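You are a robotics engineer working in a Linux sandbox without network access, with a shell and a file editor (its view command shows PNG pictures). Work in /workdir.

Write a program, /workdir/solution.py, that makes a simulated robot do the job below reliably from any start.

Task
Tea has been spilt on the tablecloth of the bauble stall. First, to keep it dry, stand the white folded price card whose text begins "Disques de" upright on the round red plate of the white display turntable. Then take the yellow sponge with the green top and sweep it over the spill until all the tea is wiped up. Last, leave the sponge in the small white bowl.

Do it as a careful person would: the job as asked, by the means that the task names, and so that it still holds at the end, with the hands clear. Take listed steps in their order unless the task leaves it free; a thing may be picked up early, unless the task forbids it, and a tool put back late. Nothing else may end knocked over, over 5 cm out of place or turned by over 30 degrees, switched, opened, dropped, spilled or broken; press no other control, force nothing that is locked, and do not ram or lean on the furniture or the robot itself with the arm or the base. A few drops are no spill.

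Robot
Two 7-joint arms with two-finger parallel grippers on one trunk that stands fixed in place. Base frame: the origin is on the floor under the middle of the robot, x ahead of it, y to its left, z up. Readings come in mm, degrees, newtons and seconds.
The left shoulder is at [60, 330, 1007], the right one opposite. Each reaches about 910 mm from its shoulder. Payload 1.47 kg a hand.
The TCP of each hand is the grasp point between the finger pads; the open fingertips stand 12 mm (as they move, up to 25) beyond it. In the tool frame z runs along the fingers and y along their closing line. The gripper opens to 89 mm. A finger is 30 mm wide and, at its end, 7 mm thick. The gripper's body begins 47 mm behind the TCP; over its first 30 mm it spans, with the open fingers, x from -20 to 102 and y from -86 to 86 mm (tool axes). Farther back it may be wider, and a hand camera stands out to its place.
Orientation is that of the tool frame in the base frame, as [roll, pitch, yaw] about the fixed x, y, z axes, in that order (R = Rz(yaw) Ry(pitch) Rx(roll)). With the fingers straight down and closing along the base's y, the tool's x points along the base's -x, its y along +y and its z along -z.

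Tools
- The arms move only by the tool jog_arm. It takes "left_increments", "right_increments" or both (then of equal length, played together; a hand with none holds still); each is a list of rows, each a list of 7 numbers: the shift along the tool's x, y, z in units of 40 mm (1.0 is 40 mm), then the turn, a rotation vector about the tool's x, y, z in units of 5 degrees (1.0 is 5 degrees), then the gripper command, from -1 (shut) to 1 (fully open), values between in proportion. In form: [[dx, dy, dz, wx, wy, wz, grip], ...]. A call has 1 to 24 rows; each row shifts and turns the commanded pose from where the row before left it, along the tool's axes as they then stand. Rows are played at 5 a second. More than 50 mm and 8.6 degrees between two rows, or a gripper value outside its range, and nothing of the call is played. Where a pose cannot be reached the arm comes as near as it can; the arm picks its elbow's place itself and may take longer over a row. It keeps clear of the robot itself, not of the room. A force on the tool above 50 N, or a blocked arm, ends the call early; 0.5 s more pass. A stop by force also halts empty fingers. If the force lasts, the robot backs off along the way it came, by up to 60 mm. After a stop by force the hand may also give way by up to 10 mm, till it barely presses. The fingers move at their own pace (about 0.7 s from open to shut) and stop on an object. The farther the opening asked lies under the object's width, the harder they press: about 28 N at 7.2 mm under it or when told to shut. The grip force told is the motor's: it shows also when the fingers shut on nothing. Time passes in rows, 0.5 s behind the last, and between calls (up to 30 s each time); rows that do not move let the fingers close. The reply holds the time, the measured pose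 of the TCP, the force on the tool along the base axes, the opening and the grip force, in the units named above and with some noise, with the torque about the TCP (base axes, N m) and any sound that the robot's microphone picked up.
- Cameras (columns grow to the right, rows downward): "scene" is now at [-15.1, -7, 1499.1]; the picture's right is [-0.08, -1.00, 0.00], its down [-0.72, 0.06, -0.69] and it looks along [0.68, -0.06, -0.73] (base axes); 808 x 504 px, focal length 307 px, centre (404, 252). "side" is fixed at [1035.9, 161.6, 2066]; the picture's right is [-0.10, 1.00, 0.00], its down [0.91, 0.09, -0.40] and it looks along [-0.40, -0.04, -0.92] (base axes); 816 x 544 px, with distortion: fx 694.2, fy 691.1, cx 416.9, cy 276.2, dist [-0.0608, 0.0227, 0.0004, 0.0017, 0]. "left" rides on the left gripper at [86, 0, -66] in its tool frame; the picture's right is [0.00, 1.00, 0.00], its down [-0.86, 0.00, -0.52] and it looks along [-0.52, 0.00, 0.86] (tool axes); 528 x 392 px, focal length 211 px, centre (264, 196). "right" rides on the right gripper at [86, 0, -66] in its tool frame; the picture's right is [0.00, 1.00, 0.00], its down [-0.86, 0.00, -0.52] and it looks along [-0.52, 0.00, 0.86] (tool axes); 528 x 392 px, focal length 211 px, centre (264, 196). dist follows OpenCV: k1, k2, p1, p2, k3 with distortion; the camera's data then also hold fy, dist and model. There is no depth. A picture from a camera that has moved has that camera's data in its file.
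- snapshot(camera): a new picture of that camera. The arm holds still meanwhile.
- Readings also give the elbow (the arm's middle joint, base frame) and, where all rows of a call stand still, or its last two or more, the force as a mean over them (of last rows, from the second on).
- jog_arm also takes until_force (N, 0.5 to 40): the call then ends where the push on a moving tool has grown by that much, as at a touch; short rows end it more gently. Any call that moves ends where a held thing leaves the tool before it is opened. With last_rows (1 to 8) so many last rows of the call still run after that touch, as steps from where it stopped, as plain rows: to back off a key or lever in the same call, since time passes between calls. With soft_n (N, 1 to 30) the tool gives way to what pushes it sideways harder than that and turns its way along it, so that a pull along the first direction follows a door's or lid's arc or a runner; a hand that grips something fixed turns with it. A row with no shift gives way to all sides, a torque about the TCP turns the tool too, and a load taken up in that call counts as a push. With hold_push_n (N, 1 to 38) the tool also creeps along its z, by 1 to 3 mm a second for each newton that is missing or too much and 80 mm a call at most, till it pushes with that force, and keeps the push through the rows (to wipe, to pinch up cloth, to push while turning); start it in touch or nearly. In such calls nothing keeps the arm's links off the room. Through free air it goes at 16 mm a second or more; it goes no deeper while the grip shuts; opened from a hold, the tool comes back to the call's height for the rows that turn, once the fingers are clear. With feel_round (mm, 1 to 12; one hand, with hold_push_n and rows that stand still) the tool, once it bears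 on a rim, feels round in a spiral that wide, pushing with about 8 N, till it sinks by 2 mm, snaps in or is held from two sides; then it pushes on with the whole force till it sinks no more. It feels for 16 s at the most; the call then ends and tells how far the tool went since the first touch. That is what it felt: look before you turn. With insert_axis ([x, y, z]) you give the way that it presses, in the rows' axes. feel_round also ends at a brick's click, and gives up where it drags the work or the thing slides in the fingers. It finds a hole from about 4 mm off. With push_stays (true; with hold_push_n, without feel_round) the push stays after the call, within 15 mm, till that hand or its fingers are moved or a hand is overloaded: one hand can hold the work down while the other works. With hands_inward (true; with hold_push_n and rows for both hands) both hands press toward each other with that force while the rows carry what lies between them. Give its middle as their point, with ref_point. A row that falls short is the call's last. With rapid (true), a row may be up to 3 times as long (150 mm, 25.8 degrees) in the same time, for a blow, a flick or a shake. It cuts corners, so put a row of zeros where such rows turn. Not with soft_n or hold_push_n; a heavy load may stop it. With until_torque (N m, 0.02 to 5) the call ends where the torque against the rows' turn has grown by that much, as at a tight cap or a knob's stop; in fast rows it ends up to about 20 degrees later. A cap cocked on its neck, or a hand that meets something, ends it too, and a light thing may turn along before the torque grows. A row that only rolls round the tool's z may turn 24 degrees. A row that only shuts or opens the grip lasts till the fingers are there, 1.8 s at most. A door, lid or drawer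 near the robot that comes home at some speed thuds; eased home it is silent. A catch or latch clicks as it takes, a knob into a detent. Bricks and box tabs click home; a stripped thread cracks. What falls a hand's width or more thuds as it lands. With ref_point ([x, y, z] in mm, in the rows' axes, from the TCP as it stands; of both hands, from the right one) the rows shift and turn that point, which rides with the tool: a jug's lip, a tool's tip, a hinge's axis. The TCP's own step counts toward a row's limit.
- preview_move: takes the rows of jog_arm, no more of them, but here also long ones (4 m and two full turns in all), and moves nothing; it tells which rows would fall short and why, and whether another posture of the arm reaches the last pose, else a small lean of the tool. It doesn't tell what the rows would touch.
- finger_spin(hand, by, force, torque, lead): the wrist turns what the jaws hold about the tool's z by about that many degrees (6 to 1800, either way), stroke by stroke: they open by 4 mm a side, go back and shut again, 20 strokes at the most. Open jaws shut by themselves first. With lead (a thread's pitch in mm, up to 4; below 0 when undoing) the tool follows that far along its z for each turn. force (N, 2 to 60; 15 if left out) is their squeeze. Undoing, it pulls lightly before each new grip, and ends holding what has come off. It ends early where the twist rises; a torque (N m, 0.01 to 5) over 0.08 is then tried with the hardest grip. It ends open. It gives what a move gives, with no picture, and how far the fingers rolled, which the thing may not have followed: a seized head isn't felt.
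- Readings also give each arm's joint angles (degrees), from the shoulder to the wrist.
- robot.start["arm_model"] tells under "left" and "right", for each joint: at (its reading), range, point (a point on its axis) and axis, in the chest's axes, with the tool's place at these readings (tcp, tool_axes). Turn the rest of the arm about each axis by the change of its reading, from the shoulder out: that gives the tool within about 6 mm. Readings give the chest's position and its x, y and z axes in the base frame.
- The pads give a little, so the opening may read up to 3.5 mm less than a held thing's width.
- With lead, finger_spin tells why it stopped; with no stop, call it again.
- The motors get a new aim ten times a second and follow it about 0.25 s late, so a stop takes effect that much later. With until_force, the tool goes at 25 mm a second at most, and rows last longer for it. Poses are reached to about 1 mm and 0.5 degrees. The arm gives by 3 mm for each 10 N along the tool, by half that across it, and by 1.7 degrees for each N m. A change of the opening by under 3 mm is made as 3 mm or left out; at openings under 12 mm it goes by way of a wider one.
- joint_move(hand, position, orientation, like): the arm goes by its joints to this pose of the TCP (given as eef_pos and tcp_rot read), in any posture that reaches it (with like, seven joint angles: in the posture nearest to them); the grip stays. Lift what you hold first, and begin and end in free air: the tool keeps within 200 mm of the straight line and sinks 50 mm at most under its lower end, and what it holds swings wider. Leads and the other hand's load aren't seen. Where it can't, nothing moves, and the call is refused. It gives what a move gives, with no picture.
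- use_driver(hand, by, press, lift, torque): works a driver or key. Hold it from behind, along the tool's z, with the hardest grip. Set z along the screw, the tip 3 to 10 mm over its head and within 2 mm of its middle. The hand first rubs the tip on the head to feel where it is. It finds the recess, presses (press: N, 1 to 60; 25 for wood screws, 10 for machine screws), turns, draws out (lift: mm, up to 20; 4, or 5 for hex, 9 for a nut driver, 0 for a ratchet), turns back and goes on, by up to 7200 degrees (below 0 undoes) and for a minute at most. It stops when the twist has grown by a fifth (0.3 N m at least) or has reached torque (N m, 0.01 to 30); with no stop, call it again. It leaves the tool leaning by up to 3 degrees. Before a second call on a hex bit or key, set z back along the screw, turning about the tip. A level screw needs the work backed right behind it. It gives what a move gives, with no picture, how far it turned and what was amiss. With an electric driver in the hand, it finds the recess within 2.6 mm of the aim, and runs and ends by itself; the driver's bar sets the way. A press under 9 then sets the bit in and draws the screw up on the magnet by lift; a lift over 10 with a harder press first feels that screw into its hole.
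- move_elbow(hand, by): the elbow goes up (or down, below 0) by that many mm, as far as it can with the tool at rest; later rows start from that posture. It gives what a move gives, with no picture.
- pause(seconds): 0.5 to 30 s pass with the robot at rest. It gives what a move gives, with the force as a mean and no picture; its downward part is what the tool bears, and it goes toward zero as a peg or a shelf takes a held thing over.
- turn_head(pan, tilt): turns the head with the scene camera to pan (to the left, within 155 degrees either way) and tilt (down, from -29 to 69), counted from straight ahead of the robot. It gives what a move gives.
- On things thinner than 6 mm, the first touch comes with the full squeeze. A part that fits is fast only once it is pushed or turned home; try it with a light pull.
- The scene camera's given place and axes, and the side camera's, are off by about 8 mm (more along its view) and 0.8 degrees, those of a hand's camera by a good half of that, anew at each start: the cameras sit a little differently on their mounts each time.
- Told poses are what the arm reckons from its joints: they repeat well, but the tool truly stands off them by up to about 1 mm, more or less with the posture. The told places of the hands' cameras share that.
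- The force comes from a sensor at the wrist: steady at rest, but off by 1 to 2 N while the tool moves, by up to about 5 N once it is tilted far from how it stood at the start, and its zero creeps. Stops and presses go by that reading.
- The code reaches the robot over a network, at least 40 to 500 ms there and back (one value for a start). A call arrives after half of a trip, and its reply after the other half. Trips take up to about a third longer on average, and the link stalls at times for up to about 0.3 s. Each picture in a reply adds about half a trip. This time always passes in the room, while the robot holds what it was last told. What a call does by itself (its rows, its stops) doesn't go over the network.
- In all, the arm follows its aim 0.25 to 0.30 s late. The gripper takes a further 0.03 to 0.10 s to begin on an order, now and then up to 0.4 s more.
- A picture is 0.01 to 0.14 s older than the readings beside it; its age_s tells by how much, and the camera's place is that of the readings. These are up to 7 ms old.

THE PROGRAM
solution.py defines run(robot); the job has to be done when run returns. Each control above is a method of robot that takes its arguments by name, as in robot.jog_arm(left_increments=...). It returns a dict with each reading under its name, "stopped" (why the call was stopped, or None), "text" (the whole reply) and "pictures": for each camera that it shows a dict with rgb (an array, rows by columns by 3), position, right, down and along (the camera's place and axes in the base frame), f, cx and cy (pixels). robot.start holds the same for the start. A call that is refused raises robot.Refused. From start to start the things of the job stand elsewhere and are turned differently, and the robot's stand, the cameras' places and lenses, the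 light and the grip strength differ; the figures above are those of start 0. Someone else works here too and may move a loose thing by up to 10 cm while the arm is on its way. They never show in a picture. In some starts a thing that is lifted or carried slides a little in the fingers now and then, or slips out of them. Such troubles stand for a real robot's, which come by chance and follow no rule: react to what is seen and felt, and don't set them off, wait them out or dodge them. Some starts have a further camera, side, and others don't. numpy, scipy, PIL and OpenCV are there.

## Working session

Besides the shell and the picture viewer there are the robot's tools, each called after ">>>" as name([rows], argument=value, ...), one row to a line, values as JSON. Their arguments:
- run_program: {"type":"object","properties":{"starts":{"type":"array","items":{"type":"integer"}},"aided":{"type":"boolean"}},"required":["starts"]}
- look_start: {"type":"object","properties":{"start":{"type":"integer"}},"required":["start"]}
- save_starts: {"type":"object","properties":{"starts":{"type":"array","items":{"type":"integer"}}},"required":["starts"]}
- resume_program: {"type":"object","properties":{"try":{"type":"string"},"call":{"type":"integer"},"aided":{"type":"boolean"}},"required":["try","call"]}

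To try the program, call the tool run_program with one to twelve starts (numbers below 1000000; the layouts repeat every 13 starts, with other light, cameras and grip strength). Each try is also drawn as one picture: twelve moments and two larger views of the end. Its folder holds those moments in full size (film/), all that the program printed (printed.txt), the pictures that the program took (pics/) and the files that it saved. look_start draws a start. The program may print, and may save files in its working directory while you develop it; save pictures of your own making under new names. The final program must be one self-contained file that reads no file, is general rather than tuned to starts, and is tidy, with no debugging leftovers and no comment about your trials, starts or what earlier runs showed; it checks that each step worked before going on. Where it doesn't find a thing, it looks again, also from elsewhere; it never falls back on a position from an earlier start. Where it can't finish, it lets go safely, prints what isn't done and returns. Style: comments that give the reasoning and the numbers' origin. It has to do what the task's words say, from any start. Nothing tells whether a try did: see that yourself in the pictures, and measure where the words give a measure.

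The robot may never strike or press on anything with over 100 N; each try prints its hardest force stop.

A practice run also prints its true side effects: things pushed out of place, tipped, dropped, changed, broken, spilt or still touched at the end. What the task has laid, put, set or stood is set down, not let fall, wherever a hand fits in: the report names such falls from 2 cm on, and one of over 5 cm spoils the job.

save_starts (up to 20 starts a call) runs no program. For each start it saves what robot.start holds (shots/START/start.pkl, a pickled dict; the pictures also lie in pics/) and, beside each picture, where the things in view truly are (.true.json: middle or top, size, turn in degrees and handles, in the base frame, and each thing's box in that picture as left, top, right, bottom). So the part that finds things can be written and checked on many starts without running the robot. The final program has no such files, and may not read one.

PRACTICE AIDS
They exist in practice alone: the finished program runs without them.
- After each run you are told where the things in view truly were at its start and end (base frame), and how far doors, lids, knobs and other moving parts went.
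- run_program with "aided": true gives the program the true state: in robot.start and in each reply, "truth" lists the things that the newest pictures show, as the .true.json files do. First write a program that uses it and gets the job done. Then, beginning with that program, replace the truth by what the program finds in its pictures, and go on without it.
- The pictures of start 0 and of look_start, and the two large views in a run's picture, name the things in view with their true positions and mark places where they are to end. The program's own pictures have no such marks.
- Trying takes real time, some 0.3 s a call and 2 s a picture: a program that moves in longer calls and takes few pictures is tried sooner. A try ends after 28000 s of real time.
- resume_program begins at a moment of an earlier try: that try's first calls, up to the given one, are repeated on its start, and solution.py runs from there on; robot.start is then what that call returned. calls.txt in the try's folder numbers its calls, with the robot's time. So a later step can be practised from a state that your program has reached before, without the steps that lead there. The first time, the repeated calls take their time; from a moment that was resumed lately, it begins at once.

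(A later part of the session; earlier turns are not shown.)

```bash
cd /workdir; cat > summ.py <<'E'
import pickle,json,glob,sys,os
import numpy as np
for s in sorted(int(x) for x in os.listdir('shots')):
    d=pickle.load(open(f'shots/{s}/start.pkl','rb'))
    T={}
    for f in glob.glob(f'shots/{s}/pics/*.true.json'):
        for t in json.load(open(f))['things']: T[t['name']]=t
    print('==',s,list(d['pictures']),d['left_eef_pos'],d['right_eef_pos'],d['head pan, tilt'],d['chest position'], 'f',[ (p['f'],p['rgb'].shape) for p in d['pictures'].values()])
    for n,t in T.items():
        if n in('turntable switch','turntable plate'):continue
        print('   ',n,{k:v for k,v in t.items() if k not in('name','box')})
E
python3 summ.py
```

```text
== 0 ['scene', 'right', 'left', 'side'] [398.8, 234.6, 1049.9] [359.3, -155.8, 1084.3] [-4.6, 46.6] [0.1, -0.1, 1006.9] f [(307.1, (504, 808, 3)), (210.7, (392, 528, 3)), (210.7, (392, 528, 3)), (694.2, (544, 816, 3))]
    christmas disc price card {'centre': [600.0, -243.0, 787.0], 'size': [74.0, 51.0, 74.0], 'yaw': -159.0, 'tilt': 0, 'foot_top_z': [750.0, 824.0]}
    turntable {'top': [621.0, 458.0, 796.0], 'size': [110.0, 110.0], 'yaw': -103.0}
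    sponge {'centre': [730.0, 152.0, 766.0], 'corners': [[784.0, 148.0, 779.0], [754.0, 200.0, 753.0], [676.0, 155.0, 753.0], [706.0, 104.0, 753.0]], 'top_z': 782.0}
    weighing bowl {'centre': [565.0, 11.0, 774.0], 'size': [100.0, 98.0, 49.0], 'yaw': -149.0, 'tilt': 0, 'foot_top_z': [750.0, 799.0]}
    display turntable {'centre': [621.0, 458.0, 768.0], 'size': [150.0, 150.0, 36.0], 'yaw': -103.0, 'tilt': 0, 'foot_top_z': [750.0, 786.0]}
== 1 ['scene', 'right', 'left', 'side'] [373.0, 273.4, 1086.0] [437.8, -149.0, 1009.2] [-6.0, 40.4] [0.0, -0.0, 1007.2] f [(384.0, (504, 808, 3)), (210.7, (392, 528, 3)), (210.7, (392, 528, 3)), (472.7, (544, 816, 3))]
    christmas disc price card {'centre': [516.0, -231.0, 787.0], 'size': [74.0, 51.0, 74.0], 'yaw': -59.0, 'tilt': 0, 'foot_top_z': [750.0, 824.0]}
    turntable {'top': [638.0, 385.0, 796.0], 'size': [110.0, 110.0], 'yaw': 72.0}
    sponge {'centre': [710.0, 200.0, 766.0], 'corners': [[747.0, 239.0, 753.0], [688.0, 249.0, 753.0], [673.0, 160.0, 779.0], [732.0, 151.0, 753.0]], 'top_z': 782.0}
    weighing bowl {'centre': [560.0, 200.0, 774.0], 'size': [100.0, 98.0, 49.0], 'yaw': -90.0, 'tilt': 0, 'foot_top_z': [750.0, 799.0]}
    acrylic disc {'centre': [644.0, -287.0, 751.0], 'size': [80.0, 80.0, 2.0], 'yaw': -52.0, 'tilt': 0, 'foot_top_z': [750.0, 752.0]}
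    bauble {'centre': [754.0, -303.0, 789.0], 'size': [60.0, 60.0, 65.0], 'yaw': -36.0, 'tilt': 80, 'foot_top_z': [753.0, 824.0]}
    wooden peg {'centre': [463.0, -413.0, 746.0], 'size': [32.0, 34.0, 15.0], 'yaw': -90.0, 'tilt': 0, 'foot_top_z': [739.0, 753.0]}
    bauble cap {'centre': [776.0, -273.0, 795.0], 'size': [16.0, 16.0, 19.0], 'yaw': -36.0, 'tilt': 80, 'foot_top_z': [785.0, 804.0]}
== 2 ['scene', 'right', 'left', 'side'] [439.0, 304.2, 1007.8] [514.3, -161.2, 980.2] [21.8, 51.6] [0.2, 0.0, 1007.0] f [(315.2, (504, 808, 3)), (210.7, (392, 528, 3)), (210.7, (392, 528, 3)), (654.5, (544, 816, 3))]
    christmas disc price card {'centre': [461.0, -222.0, 787.0], 'size': [74.0, 51.0, 74.0], 'yaw': -93.0, 'tilt': 0, 'foot_top_z': [750.0, 824.0]}
    turntable {'top': [514.0, 434.0, 796.0], 'size': [110.0, 110.0], 'yaw': -45.0}
    sponge {'centre': [468.0, 103.0, 766.0], 'corners': [[516.0, 78.0, 767.0], [509.0, 138.0, 753.0], [420.0, 128.0, 779.0], [427.0, 68.0, 779.0]], 'top_z': 782.0}
    weighing bowl {'centre': [608.0, 152.0, 774.0], 'size': [100.0, 98.0, 49.0], 'yaw': -112.0, 'tilt': 0, 'foot_top_z': [750.0, 799.0]}
    bauble {'centre': [768.0, -246.0, 787.0], 'size': [60.0, 60.0, 65.0], 'yaw': -87.0, 'tilt': 75, 'foot_top_z': [742.0, 833.0]}
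    bauble cap {'centre': [738.0, -173.0, 794.0], 'size': [16.0, 16.0, 19.0], 'yaw': -32.0, 'tilt': 78, 'foot_top_z': [785.0, 804.0]}
    display turntable {'centre': [514.0, 434.0, 768.0], 'size': [150.0, 150.0, 36.0], 'yaw': -45.0, 'tilt': 0, 'foot_top_z': [750.0, 786.0]}
    acrylic disc {'centre': [594.0, -337.0, 751.0], 'size': [80.0, 80.0, 2.0], 'yaw': -52.0, 'tilt': 0, 'foot_top_z': [750.0, 752.0]}
== 3 ['scene', 'right', 'left', 'side'] [435.4, 156.7, 1031.9] [483.6, -296.8, 1015.4] [1.6, 56.7] [0.0, -0.0, 1007.1] f [(359.0, (504, 808, 3)), (210.7, (392, 528, 3)), (210.7, (392, 528, 3)), (680.6, (544, 816, 3))]
    christmas disc price card {'centre': [524.0, -343.0, 787.0], 'size': [74.0, 51.0, 74.0], 'yaw': -47.0, 'tilt': 0, 'foot_top_z': [750.0, 824.0]}
    turntable {'top': [588.0, 273.0, 796.0], 'size': [110.0, 110.0], 'yaw': 117.0}
    sponge {'centre': [615.0, -33.0, 766.0], 'corners': [[669.0, -28.0, 753.0], [590.0, 15.0, 767.0], [561.0, -38.0, 753.0], [640.0, -81.0, 753.0]], 'top_z': 782.0}
    weighing bowl {'centre': [655.0, 100.0, 774.0], 'size': [100.0, 98.0, 49.0], 'yaw': -96.0, 'tilt': 0, 'foot_top_z': [750.0, 799.0]}
    acrylic disc {'centre': [669.0, -491.0, 751.0], 'size': [98.0, 98.0, 2.0], 'yaw': -62.0, 'tilt': 0, 'foot_top_z': [750.0, 752.0]}
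    display turntable {'centre': [588.0, 273.0, 768.0], 'size': [150.0, 150.0, 36.0], 'yaw': 117.0, 'tilt': 0, 'foot_top_z': [750.0, 786.0]}
    wooden peg {'centre': [463.0, -513.0, 746.0], 'size': [32.0, 34.0, 15.0], 'yaw': -90.0, 'tilt': 0, 'foot_top_z': [739.0, 753.0]}
    bauble {'centre': [754.0, -403.0, 789.0], 'size': [60.0, 60.0, 65.0], 'yaw': -36.0, 'tilt': 80, 'foot_top_z': [753.0, 824.0]}
    bauble cap {'centre': [776.0, -373.0, 795.0], 'size': [16.0, 16.0, 19.0], 'yaw': -36.0, 'tilt': 80, 'foot_top_z': [785.0, 804.0]}
== 4 ['scene', 'right', 'left', 'side'] [382.0, 261.1, 1086.4] [448.6, -114.3, 1042.1] [22.5, 53.1] [0.0, -0.1, 1006.9] f [(300.5, (504, 808, 3)), (210.7, (392, 528, 3)), (210.7, (392, 528, 3)), (694.2, (544, 816, 3))]
    christmas disc price card {'centre': [522.0, -217.0, 787.0], 'size': [74.0, 51.0, 74.0], 'yaw': 3.0, 'tilt': 0, 'foot_top_z': [750.0, 824.0]}
    turntable {'top': [612.0, 540.0, 796.0], 'size': [110.0, 110.0], 'yaw': 4.0}
    sponge {'centre': [585.0, 44.0, 766.0], 'corners': [[636.0, 60.0, 767.0], [589.0, 98.0, 753.0], [534.0, 27.0, 753.0], [581.0, -10.0, 753.0]], 'top_z': 782.0}
    weighing bowl {'centre': [614.0, 200.0, 774.0], 'size': [100.0, 98.0, 49.0], 'yaw': 169.0, 'tilt': 0, 'foot_top_z': [750.0, 799.0]}
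    bauble {'centre': [749.0, 70.0, 786.0], 'size': [57.0, 57.0, 62.0], 'yaw': -25.0, 'tilt': 75, 'foot_top_z': [751.0, 822.0]}
    bauble cap {'centre': [776.0, -273.0, 795.0], 'size': [16.0, 16.0, 19.0], 'yaw': -36.0, 'tilt': 80, 'foot_top_z': [785.0, 804.0]}
    acrylic disc {'centre': [567.0, -353.0, 751.0], 'size': [80.0, 80.0, 2.0], 'yaw': -60.0, 'tilt': 0, 'foot_top_z': [750.0, 752.0]}
    wooden peg {'centre': [463.0, -413.0, 746.0], 'size': [32.0, 34.0, 15.0], 'yaw': -90.0, 'tilt': 0, 'foot_top_z': [739.0, 753.0]}
== 5 ['scene', 'right', 'left', 'side'] [583.1, 282.2, 993.6] [418.0, -197.8, 1027.5] [6.2, 53.2] [0.1, -0.2, 1006.9] f [(378.5, (504, 808, 3)), (210.7, (392, 528, 3)), (210.7, (392, 528, 3)), (565.3, (544, 816, 3))]
    christmas disc price card {'centre': [617.0, -298.0, 787.0], 'size': [74.0, 51.0, 74.0], 'yaw': -56.0, 'tilt': 0, 'foot_top_z': [750.0, 824.0]}
    turntable {'top': [561.0, 309.0, 796.0], 'size': [110.0, 110.0], 'yaw': 44.0}
    sponge {'centre': [594.0, -43.0, 766.0], 'corners': [[640.0, -15.0, 753.0], [551.0, -11.0, 767.0], [548.0, -71.0, 753.0], [637.0, -75.0, 753.0]], 'top_z': 782.0}
    weighing bowl {'centre': [580.0, 106.0, 774.0], 'size': [100.0, 98.0, 49.0], 'yaw': -8.0, 'tilt': 0, 'foot_top_z': [750.0, 799.0]}
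    display turntable {'centre': [561.0, 309.0, 768.0], 'size': [150.0, 150.0, 36.0], 'yaw': 44.0, 'tilt': 0, 'foot_top_z': [750.0, 786.0]}
    small yarn tree {'centre': [945.0, 361.0, 998.0], 'size': [116.0, 116.0, 300.0], 'yaw': -90.0, 'tilt': 0, 'foot_top_z': [848.0, 1148.0]}
    bauble cap {'centre': [757.0, -115.0, 823.0], 'size': [12.0, 11.0, 19.0], 'yaw': -27.0, 'tilt': 75, 'foot_top_z': [815.0, 831.0]}
    bauble {'centre': [749.0, -30.0, 786.0], 'size': [57.0, 57.0, 62.0], 'yaw': -25.0, 'tilt': 75, 'foot_top_z': [751.0, 822.0]}
    wooden sledge {'centre': [928.0, 371.0, 820.0], 'size': [320.0, 162.0, 140.0], 'yaw': -34.0, 'tilt': 0, 'foot_top_z': [750.0, 890.0]}
    acrylic disc {'centre': [567.0, -453.0, 751.0], 'size': [80.0, 80.0, 2.0], 'yaw': -60.0, 'tilt': 0, 'foot_top_z': [750.0, 752.0]}
    wooden peg {'centre': [463.0, -513.0, 746.0], 'size': [32.0, 34.0, 15.0], 'yaw': -90.0, 'tilt': 0, 'foot_top_z': [739.0, 753.0]}
== 6 ['scene', 'right', 'left', 'side'] [458.3, 315.1, 988.8] [447.9, -114.7, 1045.4] [10.7, 51.1] [0.2, -0.1, 1007.1] f [(365.6, (504, 808, 3)), (210.7, (392, 528, 3)), (210.7, (392, 528, 3)), (632.4, (544, 816, 3))]
    christmas disc price card {'centre': [464.0, -216.0, 787.0], 'size': [74.0, 51.0, 74.0], 'yaw': 70.0, 'tilt': 0, 'foot_top_z': [750.0, 824.0]}
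    turntable {'top': [567.0, 522.0, 796.0], 'size': [110.0, 110.0], 'yaw': -43.0}
    sponge {'centre': [506.0, 37.0, 766.0], 'corners': [[560.0, 33.0, 753.0], [530.0, 85.0, 753.0], [452.0, 41.0, 779.0], [482.0, -11.0, 753.0]], 'top_z': 782.0}
    weighing bowl {'centre': [516.0, 170.0, 774.0], 'size': [100.0, 98.0, 49.0], 'yaw': -91.0, 'tilt': 0, 'foot_top_z': [750.0, 799.0]}
    display turntable {'centre': [567.0, 522.0, 768.0], 'size': [150.0, 150.0, 36.0], 'yaw': -43.0, 'tilt': 0, 'foot_top_z': [750.0, 786.0]}
    bauble {'centre': [703.0, -223.0, 790.0], 'size': [60.0, 60.0, 65.0], 'yaw': -33.0, 'tilt': 79, 'foot_top_z': [754.0, 825.0]}
    bauble cap {'centre': [714.0, 101.0, 795.0], 'size': [16.0, 16.0, 19.0], 'yaw': -25.0, 'tilt': 75, 'foot_top_z': [785.0, 806.0]}
    acrylic disc {'centre': [517.0, -353.0, 751.0], 'size': [80.0, 80.0, 2.0], 'yaw': -60.0, 'tilt': 0, 'foot_top_z': [750.0, 752.0]}
== 7 ['scene', 'right', 'left', 'side'] [422.8, 189.0, 1025.3] [503.8, -234.8, 991.2] [4.0, 40.8] [0.2, -0.1, 1007.1] f [(347.7, (504, 808, 3)), (210.7, (392, 528, 3)), (210.7, (392, 528, 3)), (631.3, (544, 816, 3))]
    christmas disc price card {'centre': [554.0, -313.0, 787.0], 'size': [74.0, 51.0, 74.0], 'yaw': 74.0, 'tilt': 0, 'foot_top_z': [750.0, 824.0]}
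    turntable {'top': [632.0, 407.0, 796.0], 'size': [110.0, 110.0], 'yaw': -145.0}
    sponge {'centre': [621.0, -41.0, 766.0], 'corners': [[673.0, -26.0, 753.0], [587.0, 1.0, 767.0], [569.0, -56.0, 753.0], [655.0, -83.0, 753.0]], 'top_z': 782.0}
    weighing bowl {'centre': [555.0, 166.0, 774.0], 'size': [100.0, 98.0, 49.0], 'yaw': -93.0, 'tilt': 0, 'foot_top_z': [750.0, 799.0]}
    bauble {'centre': [818.0, -297.0, 787.0], 'size': [60.0, 60.0, 65.0], 'yaw': -87.0, 'tilt': 75, 'foot_top_z': [742.0, 833.0]}
    acrylic disc {'centre': [567.0, -453.0, 751.0], 'size': [80.0, 80.0, 2.0], 'yaw': -60.0, 'tilt': 0, 'foot_top_z': [750.0, 752.0]}
    bauble cap {'centre': [776.0, -373.0, 795.0], 'size': [16.0, 16.0, 19.0], 'yaw': -36.0, 'tilt': 80, 'foot_top_z': [785.0, 804.0]}
    wooden peg {'centre': [463.0, -513.0, 746.0], 'size': [32.0, 34.0, 15.0], 'yaw': -90.0, 'tilt': 0, 'foot_top_z': [739.0, 753.0]}
== 8 ['scene', 'right', 'left', 'side'] [425.4, 183.0, 1060.0] [426.0, -181.6, 1035.1] [-5.1, 45.9] [0.2, -0.1, 1006.9] f [(361.8, (504, 808, 3)), (210.7, (392, 528, 3)), (210.7, (392, 528, 3)), (694.2, (544, 816, 3))]
    christmas disc price card {'centre': [558.0, -283.0, 787.0], 'size': [74.0, 51.0, 74.0], 'yaw': 97.0, 'tilt': 0, 'foot_top_z': [750.0, 824.0]}
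    turntable {'top': [633.0, 445.0, 796.0], 'size': [110.0, 110.0], 'yaw': -21.0}
    sponge {'centre': [704.0, 25.0, 766.0], 'corners': [[736.0, 69.0, 753.0], [676.0, 71.0, 753.0], [672.0, -19.0, 767.0], [732.0, -21.0, 753.0]], 'top_z': 782.0}
    weighing bowl {'centre': [610.0, 150.0, 774.0], 'size': [100.0, 98.0, 49.0], 'yaw': -90.0, 'tilt': 0, 'foot_top_z': [750.0, 799.0]}
    acrylic disc {'centre': [694.0, -337.0, 751.0], 'size': [80.0, 80.0, 2.0], 'yaw': -52.0, 'tilt': 0, 'foot_top_z': [750.0, 752.0]}
    wooden peg {'centre': [513.0, -463.0, 746.0], 'size': [32.0, 34.0, 15.0], 'yaw': -90.0, 'tilt': 0, 'foot_top_z': [739.0, 753.0]}
    bauble {'centre': [791.0, -97.0, 814.0], 'size': [60.0, 60.0, 65.0], 'yaw': -27.0, 'tilt': 75, 'foot_top_z': [776.0, 851.0]}
    display turntable {'centre': [633.0, 445.0, 768.0], 'size': [150.0, 150.0, 36.0], 'yaw': -21.0, 'tilt': 0, 'foot_top_z': [750.0, 786.0]}
== 9 ['scene', 'right', 'left', 'side'] [432.5, 164.9, 997.1] [446.6, -120.4, 1041.2] [14.8, 51.6] [0.1, 0.1, 1006.9] f [(408.3, (504, 808, 3)), (210.7, (392, 528, 3)), (210.7, (392, 528, 3)), (488.8, (544, 816, 3))]
    christmas disc price card {'centre': [527.0, -251.0, 787.0], 'size': [74.0, 51.0, 74.0], 'yaw': -81.0, 'tilt': 0, 'foot_top_z': [750.0, 824.0]}
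    turntable {'top': [560.0, 397.0, 796.0], 'size': [110.0, 110.0], 'yaw': -85.0}
    sponge {'centre': [618.0, -11.0, 766.0], 'corners': [[672.0, -16.0, 753.0], [643.0, 37.0, 767.0], [564.0, -6.0, 779.0], [593.0, -59.0, 753.0]], 'top_z': 782.0}
    weighing bowl {'centre': [720.0, 179.0, 774.0], 'size': [100.0, 98.0, 49.0], 'yaw': -38.0, 'tilt': 0, 'foot_top_z': [750.0, 799.0]}
    display turntable {'centre': [560.0, 397.0, 768.0], 'size': [150.0, 150.0, 36.0], 'yaw': -85.0, 'tilt': 0, 'foot_top_z': [750.0, 786.0]}
    bauble {'centre': [753.0, -273.0, 790.0], 'size': [60.0, 60.0, 65.0], 'yaw': -33.0, 'tilt': 79, 'foot_top_z': [754.0, 825.0]}
    bauble cap {'centre': [788.0, -173.0, 794.0], 'size': [16.0, 16.0, 19.0], 'yaw': -32.0, 'tilt': 78, 'foot_top_z': [785.0, 804.0]}
    acrylic disc {'centre': [567.0, -403.0, 751.0], 'size': [80.0, 80.0, 2.0], 'yaw': -60.0, 'tilt': 0, 'foot_top_z': [750.0, 752.0]}
== 10 ['scene', 'right', 'left', 'side'] [564.2, 316.8, 1013.3] [441.7, -138.3, 1001.7] [-4.5, 54.2] [-0.1, 0.0, 1007.0] f [(302.1, (504, 808, 3)), (210.7, (392, 528, 3)), (210.7, (392, 528, 3)), (531.8, (544, 816, 3))]
    christmas disc price card {'centre': [565.0, -303.0, 787.0], 'size': [74.0, 51.0, 74.0], 'yaw': -56.0, 'tilt': 0, 'foot_top_z': [750.0, 824.0]}
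    turntable {'top': [576.0, 336.0, 796.0], 'size': [110.0, 110.0], 'yaw': -29.0}
    sponge {'centre': [578.0, -7.0, 766.0], 'corners': [[629.0, 10.0, 753.0], [543.0, 33.0, 779.0], [527.0, -24.0, 753.0], [613.0, -48.0, 753.0]], 'top_z': 782.0}
    weighing bowl {'centre': [523.0, 154.0, 774.0], 'size': [100.0, 98.0, 49.0], 'yaw': 77.0, 'tilt': 0, 'foot_top_z': [750.0, 799.0]}
    display turntable {'centre': [576.0, 336.0, 768.0], 'size': [150.0, 150.0, 36.0], 'yaw': -29.0, 'tilt': 0, 'foot_top_z': [750.0, 786.0]}
    bauble {'centre': [753.0, -273.0, 790.0], 'size': [60.0, 60.0, 65.0], 'yaw': -33.0, 'tilt': 79, 'foot_top_z': [754.0, 825.0]}
    bauble cap {'centre': [773.0, -243.0, 797.0], 'size': [16.0, 16.0, 19.0], 'yaw': -33.0, 'tilt': 79, 'foot_top_z': [787.0, 807.0]}
    acrylic disc {'centre': [567.0, -403.0, 751.0], 'size': [80.0, 80.0, 2.0], 'yaw': -60.0, 'tilt': 0, 'foot_top_z': [750.0, 752.0]}
    small yarn tree {'centre': [945.0, 411.0, 998.0], 'size': [116.0, 116.0, 300.0], 'yaw': -90.0, 'tilt': 0, 'foot_top_z': [848.0, 1148.0]}
== 11 ['scene', 'right', 'left', 'side'] [420.0, 194.7, 1046.0] [418.1, -198.5, 1053.2] [-1.9, 56.9] [0.0, 0.1, 1006.9] f [(359.6, (504, 808, 3)), (210.7, (392, 528, 3)), (210.7, (392, 528, 3)), (424.0, (544, 816, 3))]
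    christmas disc price card {'centre': [558.0, -246.0, 787.0], 'size': [74.0, 51.0, 74.0], 'yaw': 161.0, 'tilt': 0, 'foot_top_z': [750.0, 824.0]}
    turntable {'top': [619.0, 379.0, 796.0], 'size': [110.0, 110.0], 'yaw': 158.0}
    sponge {'centre': [531.0, -2.0, 766.0], 'corners': [[560.0, -47.0, 767.0], [562.0, 42.0, 779.0], [502.0, 43.0, 753.0], [500.0, -46.0, 753.0]], 'top_z': 782.0}
    weighing bowl {'centre': [640.0, 167.0, 774.0], 'size': [100.0, 98.0, 49.0], 'yaw': 57.0, 'tilt': 0, 'foot_top_z': [750.0, 799.0]}
    display turntable {'centre': [619.0, 379.0, 768.0], 'size': [150.0, 150.0, 36.0], 'yaw': 158.0, 'tilt': 0, 'foot_top_z': [750.0, 786.0]}
    acrylic disc {'centre': [644.0, -337.0, 751.0], 'size': [80.0, 80.0, 2.0], 'yaw': -52.0, 'tilt': 0, 'foot_top_z': [750.0, 752.0]}
    wooden peg {'centre': [463.0, -463.0, 746.0], 'size': [32.0, 34.0, 15.0], 'yaw': -90.0, 'tilt': 0, 'foot_top_z': [739.0, 753.0]}
    bauble {'centre': [770.0, -203.0, 787.0], 'size': [58.0, 58.0, 63.0], 'yaw': -32.0, 'tilt': 78, 'foot_top_z': [751.0, 822.0]}
    bauble cap {'centre': [764.0, 51.0, 795.0], 'size': [16.0, 16.0, 19.0], 'yaw': -25.0, 'tilt': 75, 'foot_top_z': [785.0, 806.0]}
== 12 ['scene', 'right', 'left', 'side'] [541.2, 335.0, 996.7] [496.9, -85.4, 978.0] [10.3, 59.2] [0.1, -0.0, 1007.0] f [(357.8, (504, 808, 3)), (210.7, (392, 528, 3)), (210.7, (392, 528, 3)), (604.1, (544, 816, 3))]
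    christmas disc price card {'centre': [511.0, -295.0, 787.0], 'size': [74.0, 51.0, 74.0], 'yaw': 92.0, 'tilt': 0, 'foot_top_z': [750.0, 824.0]}
    turntable {'top': [565.0, 547.0, 796.0], 'size': [110.0, 110.0], 'yaw': -152.0}
    sponge {'centre': [500.0, 33.0, 766.0], 'corners': [[551.0, 17.0, 753.0], [535.0, 74.0, 753.0], [449.0, 49.0, 767.0], [465.0, -8.0, 753.0]], 'top_z': 782.0}
    weighing bowl {'centre': [485.0, 305.0, 774.0], 'size': [100.0, 98.0, 49.0], 'yaw': 176.0, 'tilt': 0, 'foot_top_z': [750.0, 799.0]}
    bauble {'centre': [792.0, -95.0, 801.0], 'size': [60.0, 60.0, 65.0], 'yaw': -32.0, 'tilt': 75, 'foot_top_z': [764.0, 838.0]}
    bauble cap {'centre': [723.0, -243.0, 797.0], 'size': [16.0, 16.0, 19.0], 'yaw': -33.0, 'tilt': 79, 'foot_top_z': [787.0, 807.0]}
    display turntable {'centre': [565.0, 547.0, 768.0], 'size': [150.0, 150.0, 36.0], 'yaw': -152.0, 'tilt': 0, 'foot_top_z': [750.0, 786.0]}
    acrylic disc {'centre': [594.0, -337.0, 751.0], 'size': [80.0, 80.0, 2.0], 'yaw': -52.0, 'tilt': 0, 'foot_top_z': [750.0, 752.0]}
== 13 ['scene', 'right', 'left', 'side'] [414.8, 205.1, 1054.4] [424.9, -183.9, 1032.1] [15.8, 55.4] [0.1, 0.0, 1007.1] f [(337.1, (504, 808, 3)), (210.7, (392, 528, 3)), (210.7, (392, 528, 3)), (661.5, (544, 816, 3))]
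    christmas disc price card {'centre': [600.0, -243.0, 787.0], 'size': [74.0, 51.0, 74.0], 'yaw': -159.0, 'tilt': 0, 'foot_top_z': [750.0, 824.0]}
    turntable {'top': [621.0, 458.0, 796.0], 'size': [110.0, 110.0], 'yaw': -103.0}
    sponge {'centre': [730.0, 152.0, 766.0], 'corners': [[784.0, 148.0, 779.0], [754.0, 200.0, 753.0], [676.0, 155.0, 753.0], [706.0, 104.0, 753.0]], 'top_z': 782.0}
    weighing bowl {'centre': [565.0, 11.0, 774.0], 'size': [100.0, 98.0, 49.0], 'yaw': -149.0, 'tilt': 0, 'foot_top_z': [750.0, 799.0]}
    acrylic disc {'centre': [644.0, -337.0, 751.0], 'size': [80.0, 80.0, 2.0], 'yaw': -52.0, 'tilt': 0, 'foot_top_z': [750.0, 752.0]}
    bauble {'centre': [770.0, -203.0, 787.0], 'size': [58.0, 58.0, 63.0], 'yaw': -32.0, 'tilt': 78, 'foot_top_z': [751.0, 822.0]}
    wooden peg {'centre': [463.0, -463.0, 746.0], 'size': [32.0, 34.0, 15.0], 'yaw': -90.0, 'tilt': 0, 'foot_top_z': [739.0, 753.0]}
    bauble cap {'centre': [788.0, -173.0, 794.0], 'size': [16.0, 16.0, 19.0], 'yaw': -32.0, 'tilt': 78, 'foot_top_z': [785.0, 804.0]}
    display turntable {'centre': [621.0, 458.0, 768.0], 'size': [150.0, 150.0, 36.0], 'yaw': -103.0, 'tilt': 0, 'foot_top_z': [750.0, 786.0]}
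== 14 ['scene', 'right', 'left', 'side'] [452.8, 347.2, 1030.9] [452.8, -94.1, 998.6] [-4.2, 43.6] [-0.1, -0.1, 1007.0] f [(418.4, (504, 808, 3)), (210.7, (392, 528, 3)), (210.7, (392, 528, 3)), (435.1, (544, 816, 3))]
    christmas disc price card {'centre': [516.0, -231.0, 787.0], 'size': [74.0, 51.0, 74.0], 'yaw': -59.0, 'tilt': 0, 'foot_top_z': [750.0, 824.0]}
    turntable {'top': [638.0, 385.0, 796.0], 'size': [110.0, 110.0], 'yaw': 72.0}
    sponge {'centre': [710.0, 200.0, 766.0], 'corners': [[747.0, 239.0, 753.0], [688.0, 249.0, 753.0], [673.0, 160.0, 779.0], [732.0, 151.0, 753.0]], 'top_z': 782.0}
    weighing bowl {'centre': [560.0, 200.0, 774.0], 'size': [100.0, 98.0, 49.0], 'yaw': -90.0, 'tilt': 0, 'foot_top_z': [750.0, 799.0]}
    display turntable {'centre': [638.0, 385.0, 768.0], 'size': [150.0, 150.0, 36.0], 'yaw': 72.0, 'tilt': 0, 'foot_top_z': [750.0, 786.0]}
    bauble {'centre': [749.0, 70.0, 786.0], 'size': [57.0, 57.0, 62.0], 'yaw': -25.0, 'tilt': 75, 'foot_top_z': [751.0, 822.0]}
    bauble cap {'centre': [788.0, -123.0, 794.0], 'size': [16.0, 16.0, 19.0], 'yaw': -32.0, 'tilt': 78, 'foot_top_z': [785.0, 804.0]}
    acrylic disc {'centre': [567.0, -353.0, 751.0], 'size': [80.0, 80.0, 2.0], 'yaw': -60.0, 'tilt': 0, 'foot_top_z': [750.0, 752.0]}
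== 15 ['scene', 'right', 'left', 'side'] [412.9, 208.7, 1021.6] [445.3, -125.2, 978.3] [5.3, 55.2] [-0.2, 0.1, 1007.3] f [(385.6, (504, 808, 3)), (210.7, (392, 528, 3)), (210.7, (392, 528, 3)), (694.2, (544, 816, 3))]
    christmas disc price card {'centre': [461.0, -222.0, 787.0], 'size': [74.0, 51.0, 74.0], 'yaw': -93.0, 'tilt': 0, 'foot_top_z': [750.0, 824.0]}
    turntable {'top': [514.0, 434.0, 796.0], 'size': [110.0, 110.0], 'yaw': -45.0}
    sponge {'centre': [468.0, 103.0, 766.0], 'corners': [[516.0, 78.0, 767.0], [509.0, 138.0, 753.0], [420.0, 128.0, 779.0], [427.0, 68.0, 779.0]], 'top_z': 782.0}
    weighing bowl {'centre': [608.0, 152.0, 774.0], 'size': [100.0, 98.0, 49.0], 'yaw': -112.0, 'tilt': 0, 'foot_top_z': [750.0, 799.0]}
    bauble {'centre': [703.0, -273.0, 790.0], 'size': [60.0, 60.0, 65.0], 'yaw': -33.0, 'tilt': 79, 'foot_top_z': [754.0, 825.0]}
    bauble cap {'centre': [723.0, -243.0, 797.0], 'size': [16.0, 16.0, 19.0], 'yaw': -33.0, 'tilt': 79, 'foot_top_z': [787.0, 807.0]}
    acrylic disc {'centre': [517.0, -403.0, 751.0], 'size': [80.0, 80.0, 2.0], 'yaw': -60.0, 'tilt': 0, 'foot_top_z': [750.0, 752.0]}
    display turntable {'centre': [514.0, 434.0, 768.0], 'size': [150.0, 150.0, 36.0], 'yaw': -45.0, 'tilt': 0, 'foot_top_z': [750.0, 786.0]}
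== 16 ['scene', 'right', 'left', 'side'] [445.6, 124.6, 1059.9] [421.9, -190.6, 1077.4] [-4.5, 39.4] [-0.0, 0.0, 1007.0] f [(412.7, (504, 808, 3)), (210.7, (392, 528, 3)), (210.7, (392, 528, 3)), (459.6, (544, 816, 3))]
    christmas disc price card {'centre': [524.0, -343.0, 787.0], 'size': [74.0, 51.0, 74.0], 'yaw': -47.0, 'tilt': 0, 'foot_top_z': [750.0, 824.0]}
    turntable {'top': [588.0, 273.0, 796.0], 'size': [110.0, 110.0], 'yaw': 117.0}
    sponge {'centre': [615.0, -33.0, 766.0], 'corners': [[669.0, -28.0, 753.0], [590.0, 15.0, 767.0], [561.0, -38.0, 753.0], [640.0, -81.0, 753.0]], 'top_z': 782.0}
    weighing bowl {'centre': [655.0, 100.0, 774.0], 'size': [100.0, 98.0, 49.0], 'yaw': -96.0, 'tilt': 0, 'foot_top_z': [750.0, 799.0]}
    display turntable {'centre': [588.0, 273.0, 768.0], 'size': [150.0, 150.0, 36.0], 'yaw': 117.0, 'tilt': 0, 'foot_top_z': [750.0, 786.0]}
    bauble {'centre': [749.0, -30.0, 786.0], 'size': [57.0, 57.0, 62.0], 'yaw': -25.0, 'tilt': 75, 'foot_top_z': [751.0, 822.0]}
    bauble cap {'centre': [764.0, 1.0, 795.0], 'size': [16.0, 16.0, 19.0], 'yaw': -25.0, 'tilt': 75, 'foot_top_z': [785.0, 806.0]}
    acrylic disc {'centre': [567.0, -453.0, 751.0], 'size': [80.0, 80.0, 2.0], 'yaw': -60.0, 'tilt': 0, 'foot_top_z': [750.0, 752.0]}
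== 17 ['scene', 'right', 'left', 'side'] [401.7, 229.2, 1076.6] [495.5, -84.5, 1056.2] [10.4, 54.0] [-0.2, 0.1, 1007.2] f [(304.1, (504, 808, 3)), (210.7, (392, 528, 3)), (210.7, (392, 528, 3)), (443.9, (544, 816, 3))]
    christmas disc price card {'centre': [522.0, -217.0, 787.0], 'size': [74.0, 51.0, 74.0], 'yaw': 3.0, 'tilt': 0, 'foot_top_z': [750.0, 824.0]}
    turntable {'top': [612.0, 540.0, 796.0], 'size': [110.0, 110.0], 'yaw': 4.0}
    sponge {'centre': [585.0, 44.0, 766.0], 'corners': [[636.0, 60.0, 767.0], [589.0, 98.0, 753.0], [534.0, 27.0, 753.0], [581.0, -10.0, 753.0]], 'top_z': 782.0}
    weighing bowl {'centre': [614.0, 200.0, 774.0], 'size': [100.0, 98.0, 49.0], 'yaw': 169.0, 'tilt': 0, 'foot_top_z': [750.0, 799.0]}
    bauble {'centre': [842.0, -45.0, 801.0], 'size': [60.0, 60.0, 65.0], 'yaw': -32.0, 'tilt': 75, 'foot_top_z': [764.0, 838.0]}
    bauble cap {'centre': [776.0, -273.0, 795.0], 'size': [16.0, 16.0, 19.0], 'yaw': -36.0, 'tilt': 80, 'foot_top_z': [785.0, 804.0]}
    acrylic disc {'centre': [567.0, -353.0, 751.0], 'size': [80.0, 80.0, 2.0], 'yaw': -60.0, 'tilt': 0, 'foot_top_z': [750.0, 752.0]}
== 18 ['scene', 'right', 'left', 'side'] [373.8, 115.4, 1073.5] [405.9, -223.6, 1052.4] [0.2, 51.5] [0.0, 0.1, 1007.1] f [(354.0, (504, 808, 3)), (210.7, (392, 528, 3)), (210.7, (392, 528, 3)), (488.9, (544, 816, 3))]
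    christmas disc price card {'centre': [617.0, -298.0, 787.0], 'size': [74.0, 51.0, 74.0], 'yaw': -56.0, 'tilt': 0, 'foot_top_z': [750.0, 824.0]}
    turntable {'top': [561.0, 309.0, 796.0], 'size': [110.0, 110.0], 'yaw': 44.0}
    sponge {'centre': [594.0, -43.0, 766.0], 'corners': [[640.0, -15.0, 753.0], [551.0, -11.0, 767.0], [548.0, -71.0, 753.0], [637.0, -75.0, 753.0]], 'top_z': 782.0}
    weighing bowl {'centre': [580.0, 106.0, 774.0], 'size': [100.0, 98.0, 49.0], 'yaw': -8.0, 'tilt': 0, 'foot_top_z': [750.0, 799.0]}
    display turntable {'centre': [561.0, 309.0, 768.0], 'size': [150.0, 150.0, 36.0], 'yaw': 44.0, 'tilt': 0, 'foot_top_z': [750.0, 786.0]}
    acrylic disc {'centre': [644.0, -387.0, 751.0], 'size': [80.0, 80.0, 2.0], 'yaw': -52.0, 'tilt': 0, 'foot_top_z': [750.0, 752.0]}
    bauble {'centre': [753.0, -323.0, 790.0], 'size': [60.0, 60.0, 65.0], 'yaw': -33.0, 'tilt': 79, 'foot_top_z': [754.0, 825.0]}
    wooden peg {'centre': [463.0, -513.0, 746.0], 'size': [32.0, 34.0, 15.0], 'yaw': -90.0, 'tilt': 0, 'foot_top_z': [739.0, 753.0]}
    bauble cap {'centre': [757.0, -115.0, 823.0], 'size': [12.0, 11.0, 19.0], 'yaw': -27.0, 'tilt': 75, 'foot_top_z': [815.0, 831.0]}
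== 19 ['scene', 'right', 'left', 'side'] [400.2, 232.3, 1069.2] [448.0, -114.6, 1045.6] [17.9, 56.6] [-0.2, -0.1, 1007.0] f [(406.0, (504, 808, 3)), (210.7, (392, 528, 3)), (210.7, (392, 528, 3)), (491.4, (544, 816, 3))]
    christmas disc price card {'centre': [464.0, -216.0, 787.0], 'size': [74.0, 51.0, 74.0], 'yaw': 70.0, 'tilt': 0, 'foot_top_z': [750.0, 824.0]}
    turntable {'top': [567.0, 522.0, 796.0], 'size': [110.0, 110.0], 'yaw': -43.0}
    sponge {'centre': [506.0, 37.0, 766.0], 'corners': [[560.0, 33.0, 753.0], [530.0, 85.0, 753.0], [452.0, 41.0, 779.0], [482.0, -11.0, 753.0]], 'top_z': 782.0}
    weighing bowl {'centre': [516.0, 170.0, 774.0], 'size': [100.0, 98.0, 49.0], 'yaw': -91.0, 'tilt': 0, 'foot_top_z': [750.0, 799.0]}
    bauble {'centre': [704.0, -303.0, 789.0], 'size': [60.0, 60.0, 65.0], 'yaw': -36.0, 'tilt': 80, 'foot_top_z': [753.0, 824.0]}
    bauble cap {'centre': [726.0, -273.0, 795.0], 'size': [16.0, 16.0, 19.0], 'yaw': -36.0, 'tilt': 80, 'foot_top_z': [785.0, 804.0]}
    acrylic disc {'centre': [517.0, -353.0, 751.0], 'size': [80.0, 80.0, 2.0], 'yaw': -60.0, 'tilt': 0, 'foot_top_z': [750.0, 752.0]}
```

```bash
cd /workdir; mkdir -p view; cat > mont.py <<'E'
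import sys,cv2,numpy as np
def mont(files,out,cols,scale=1.0,labels=None):
    ims=[cv2.imread(f) if isinstance(f,str) else f for f in files]
    ims=[cv2.resize(i,None,fx=scale,fy=scale,interpolation=cv2.INTER_AREA if scale<1 else cv2.INTER_CUBIC) for i in ims]
    h=max(i.shape[0] for i in ims);w=max(i.shape[1] for i in ims)
    rows=(len(ims)+cols-1)//cols
    M=np.zeros((rows*h,cols*w,3),np.uint8)
    for k,i in enumerate(ims):
        r,c=divmod(k,cols);M[r*h:r*h+i.shape[0],c*w:c*w+i.shape[1]]=i
        l=labels[k] if labels else (files[k][-28:] if isinstance(files[k],str) else str(k))
        cv2.putText(M,l,(c*w+3,r*h+14),0,0.45,(0,255,255),1)
    cv2.imwrite(out,M)
if __name__=='__main__':
    mont(sys.argv[4:],sys.argv[1],int(sys.argv[2]),float(sys.argv[3]))
E
python3 mont.py view/m1.png 2 1 shots/{1,2,3,4,5,6}/pics/000_side.png; python3 mont.py view/m2.png 2 1 shots/{7,8,9,10,11,12}/pics/000_side.png;  python3 mont.py view/m3.png 2 1 shots/{1,2,3,4,5,6}/pics/000_scene.png
```

```text
(no output)
```

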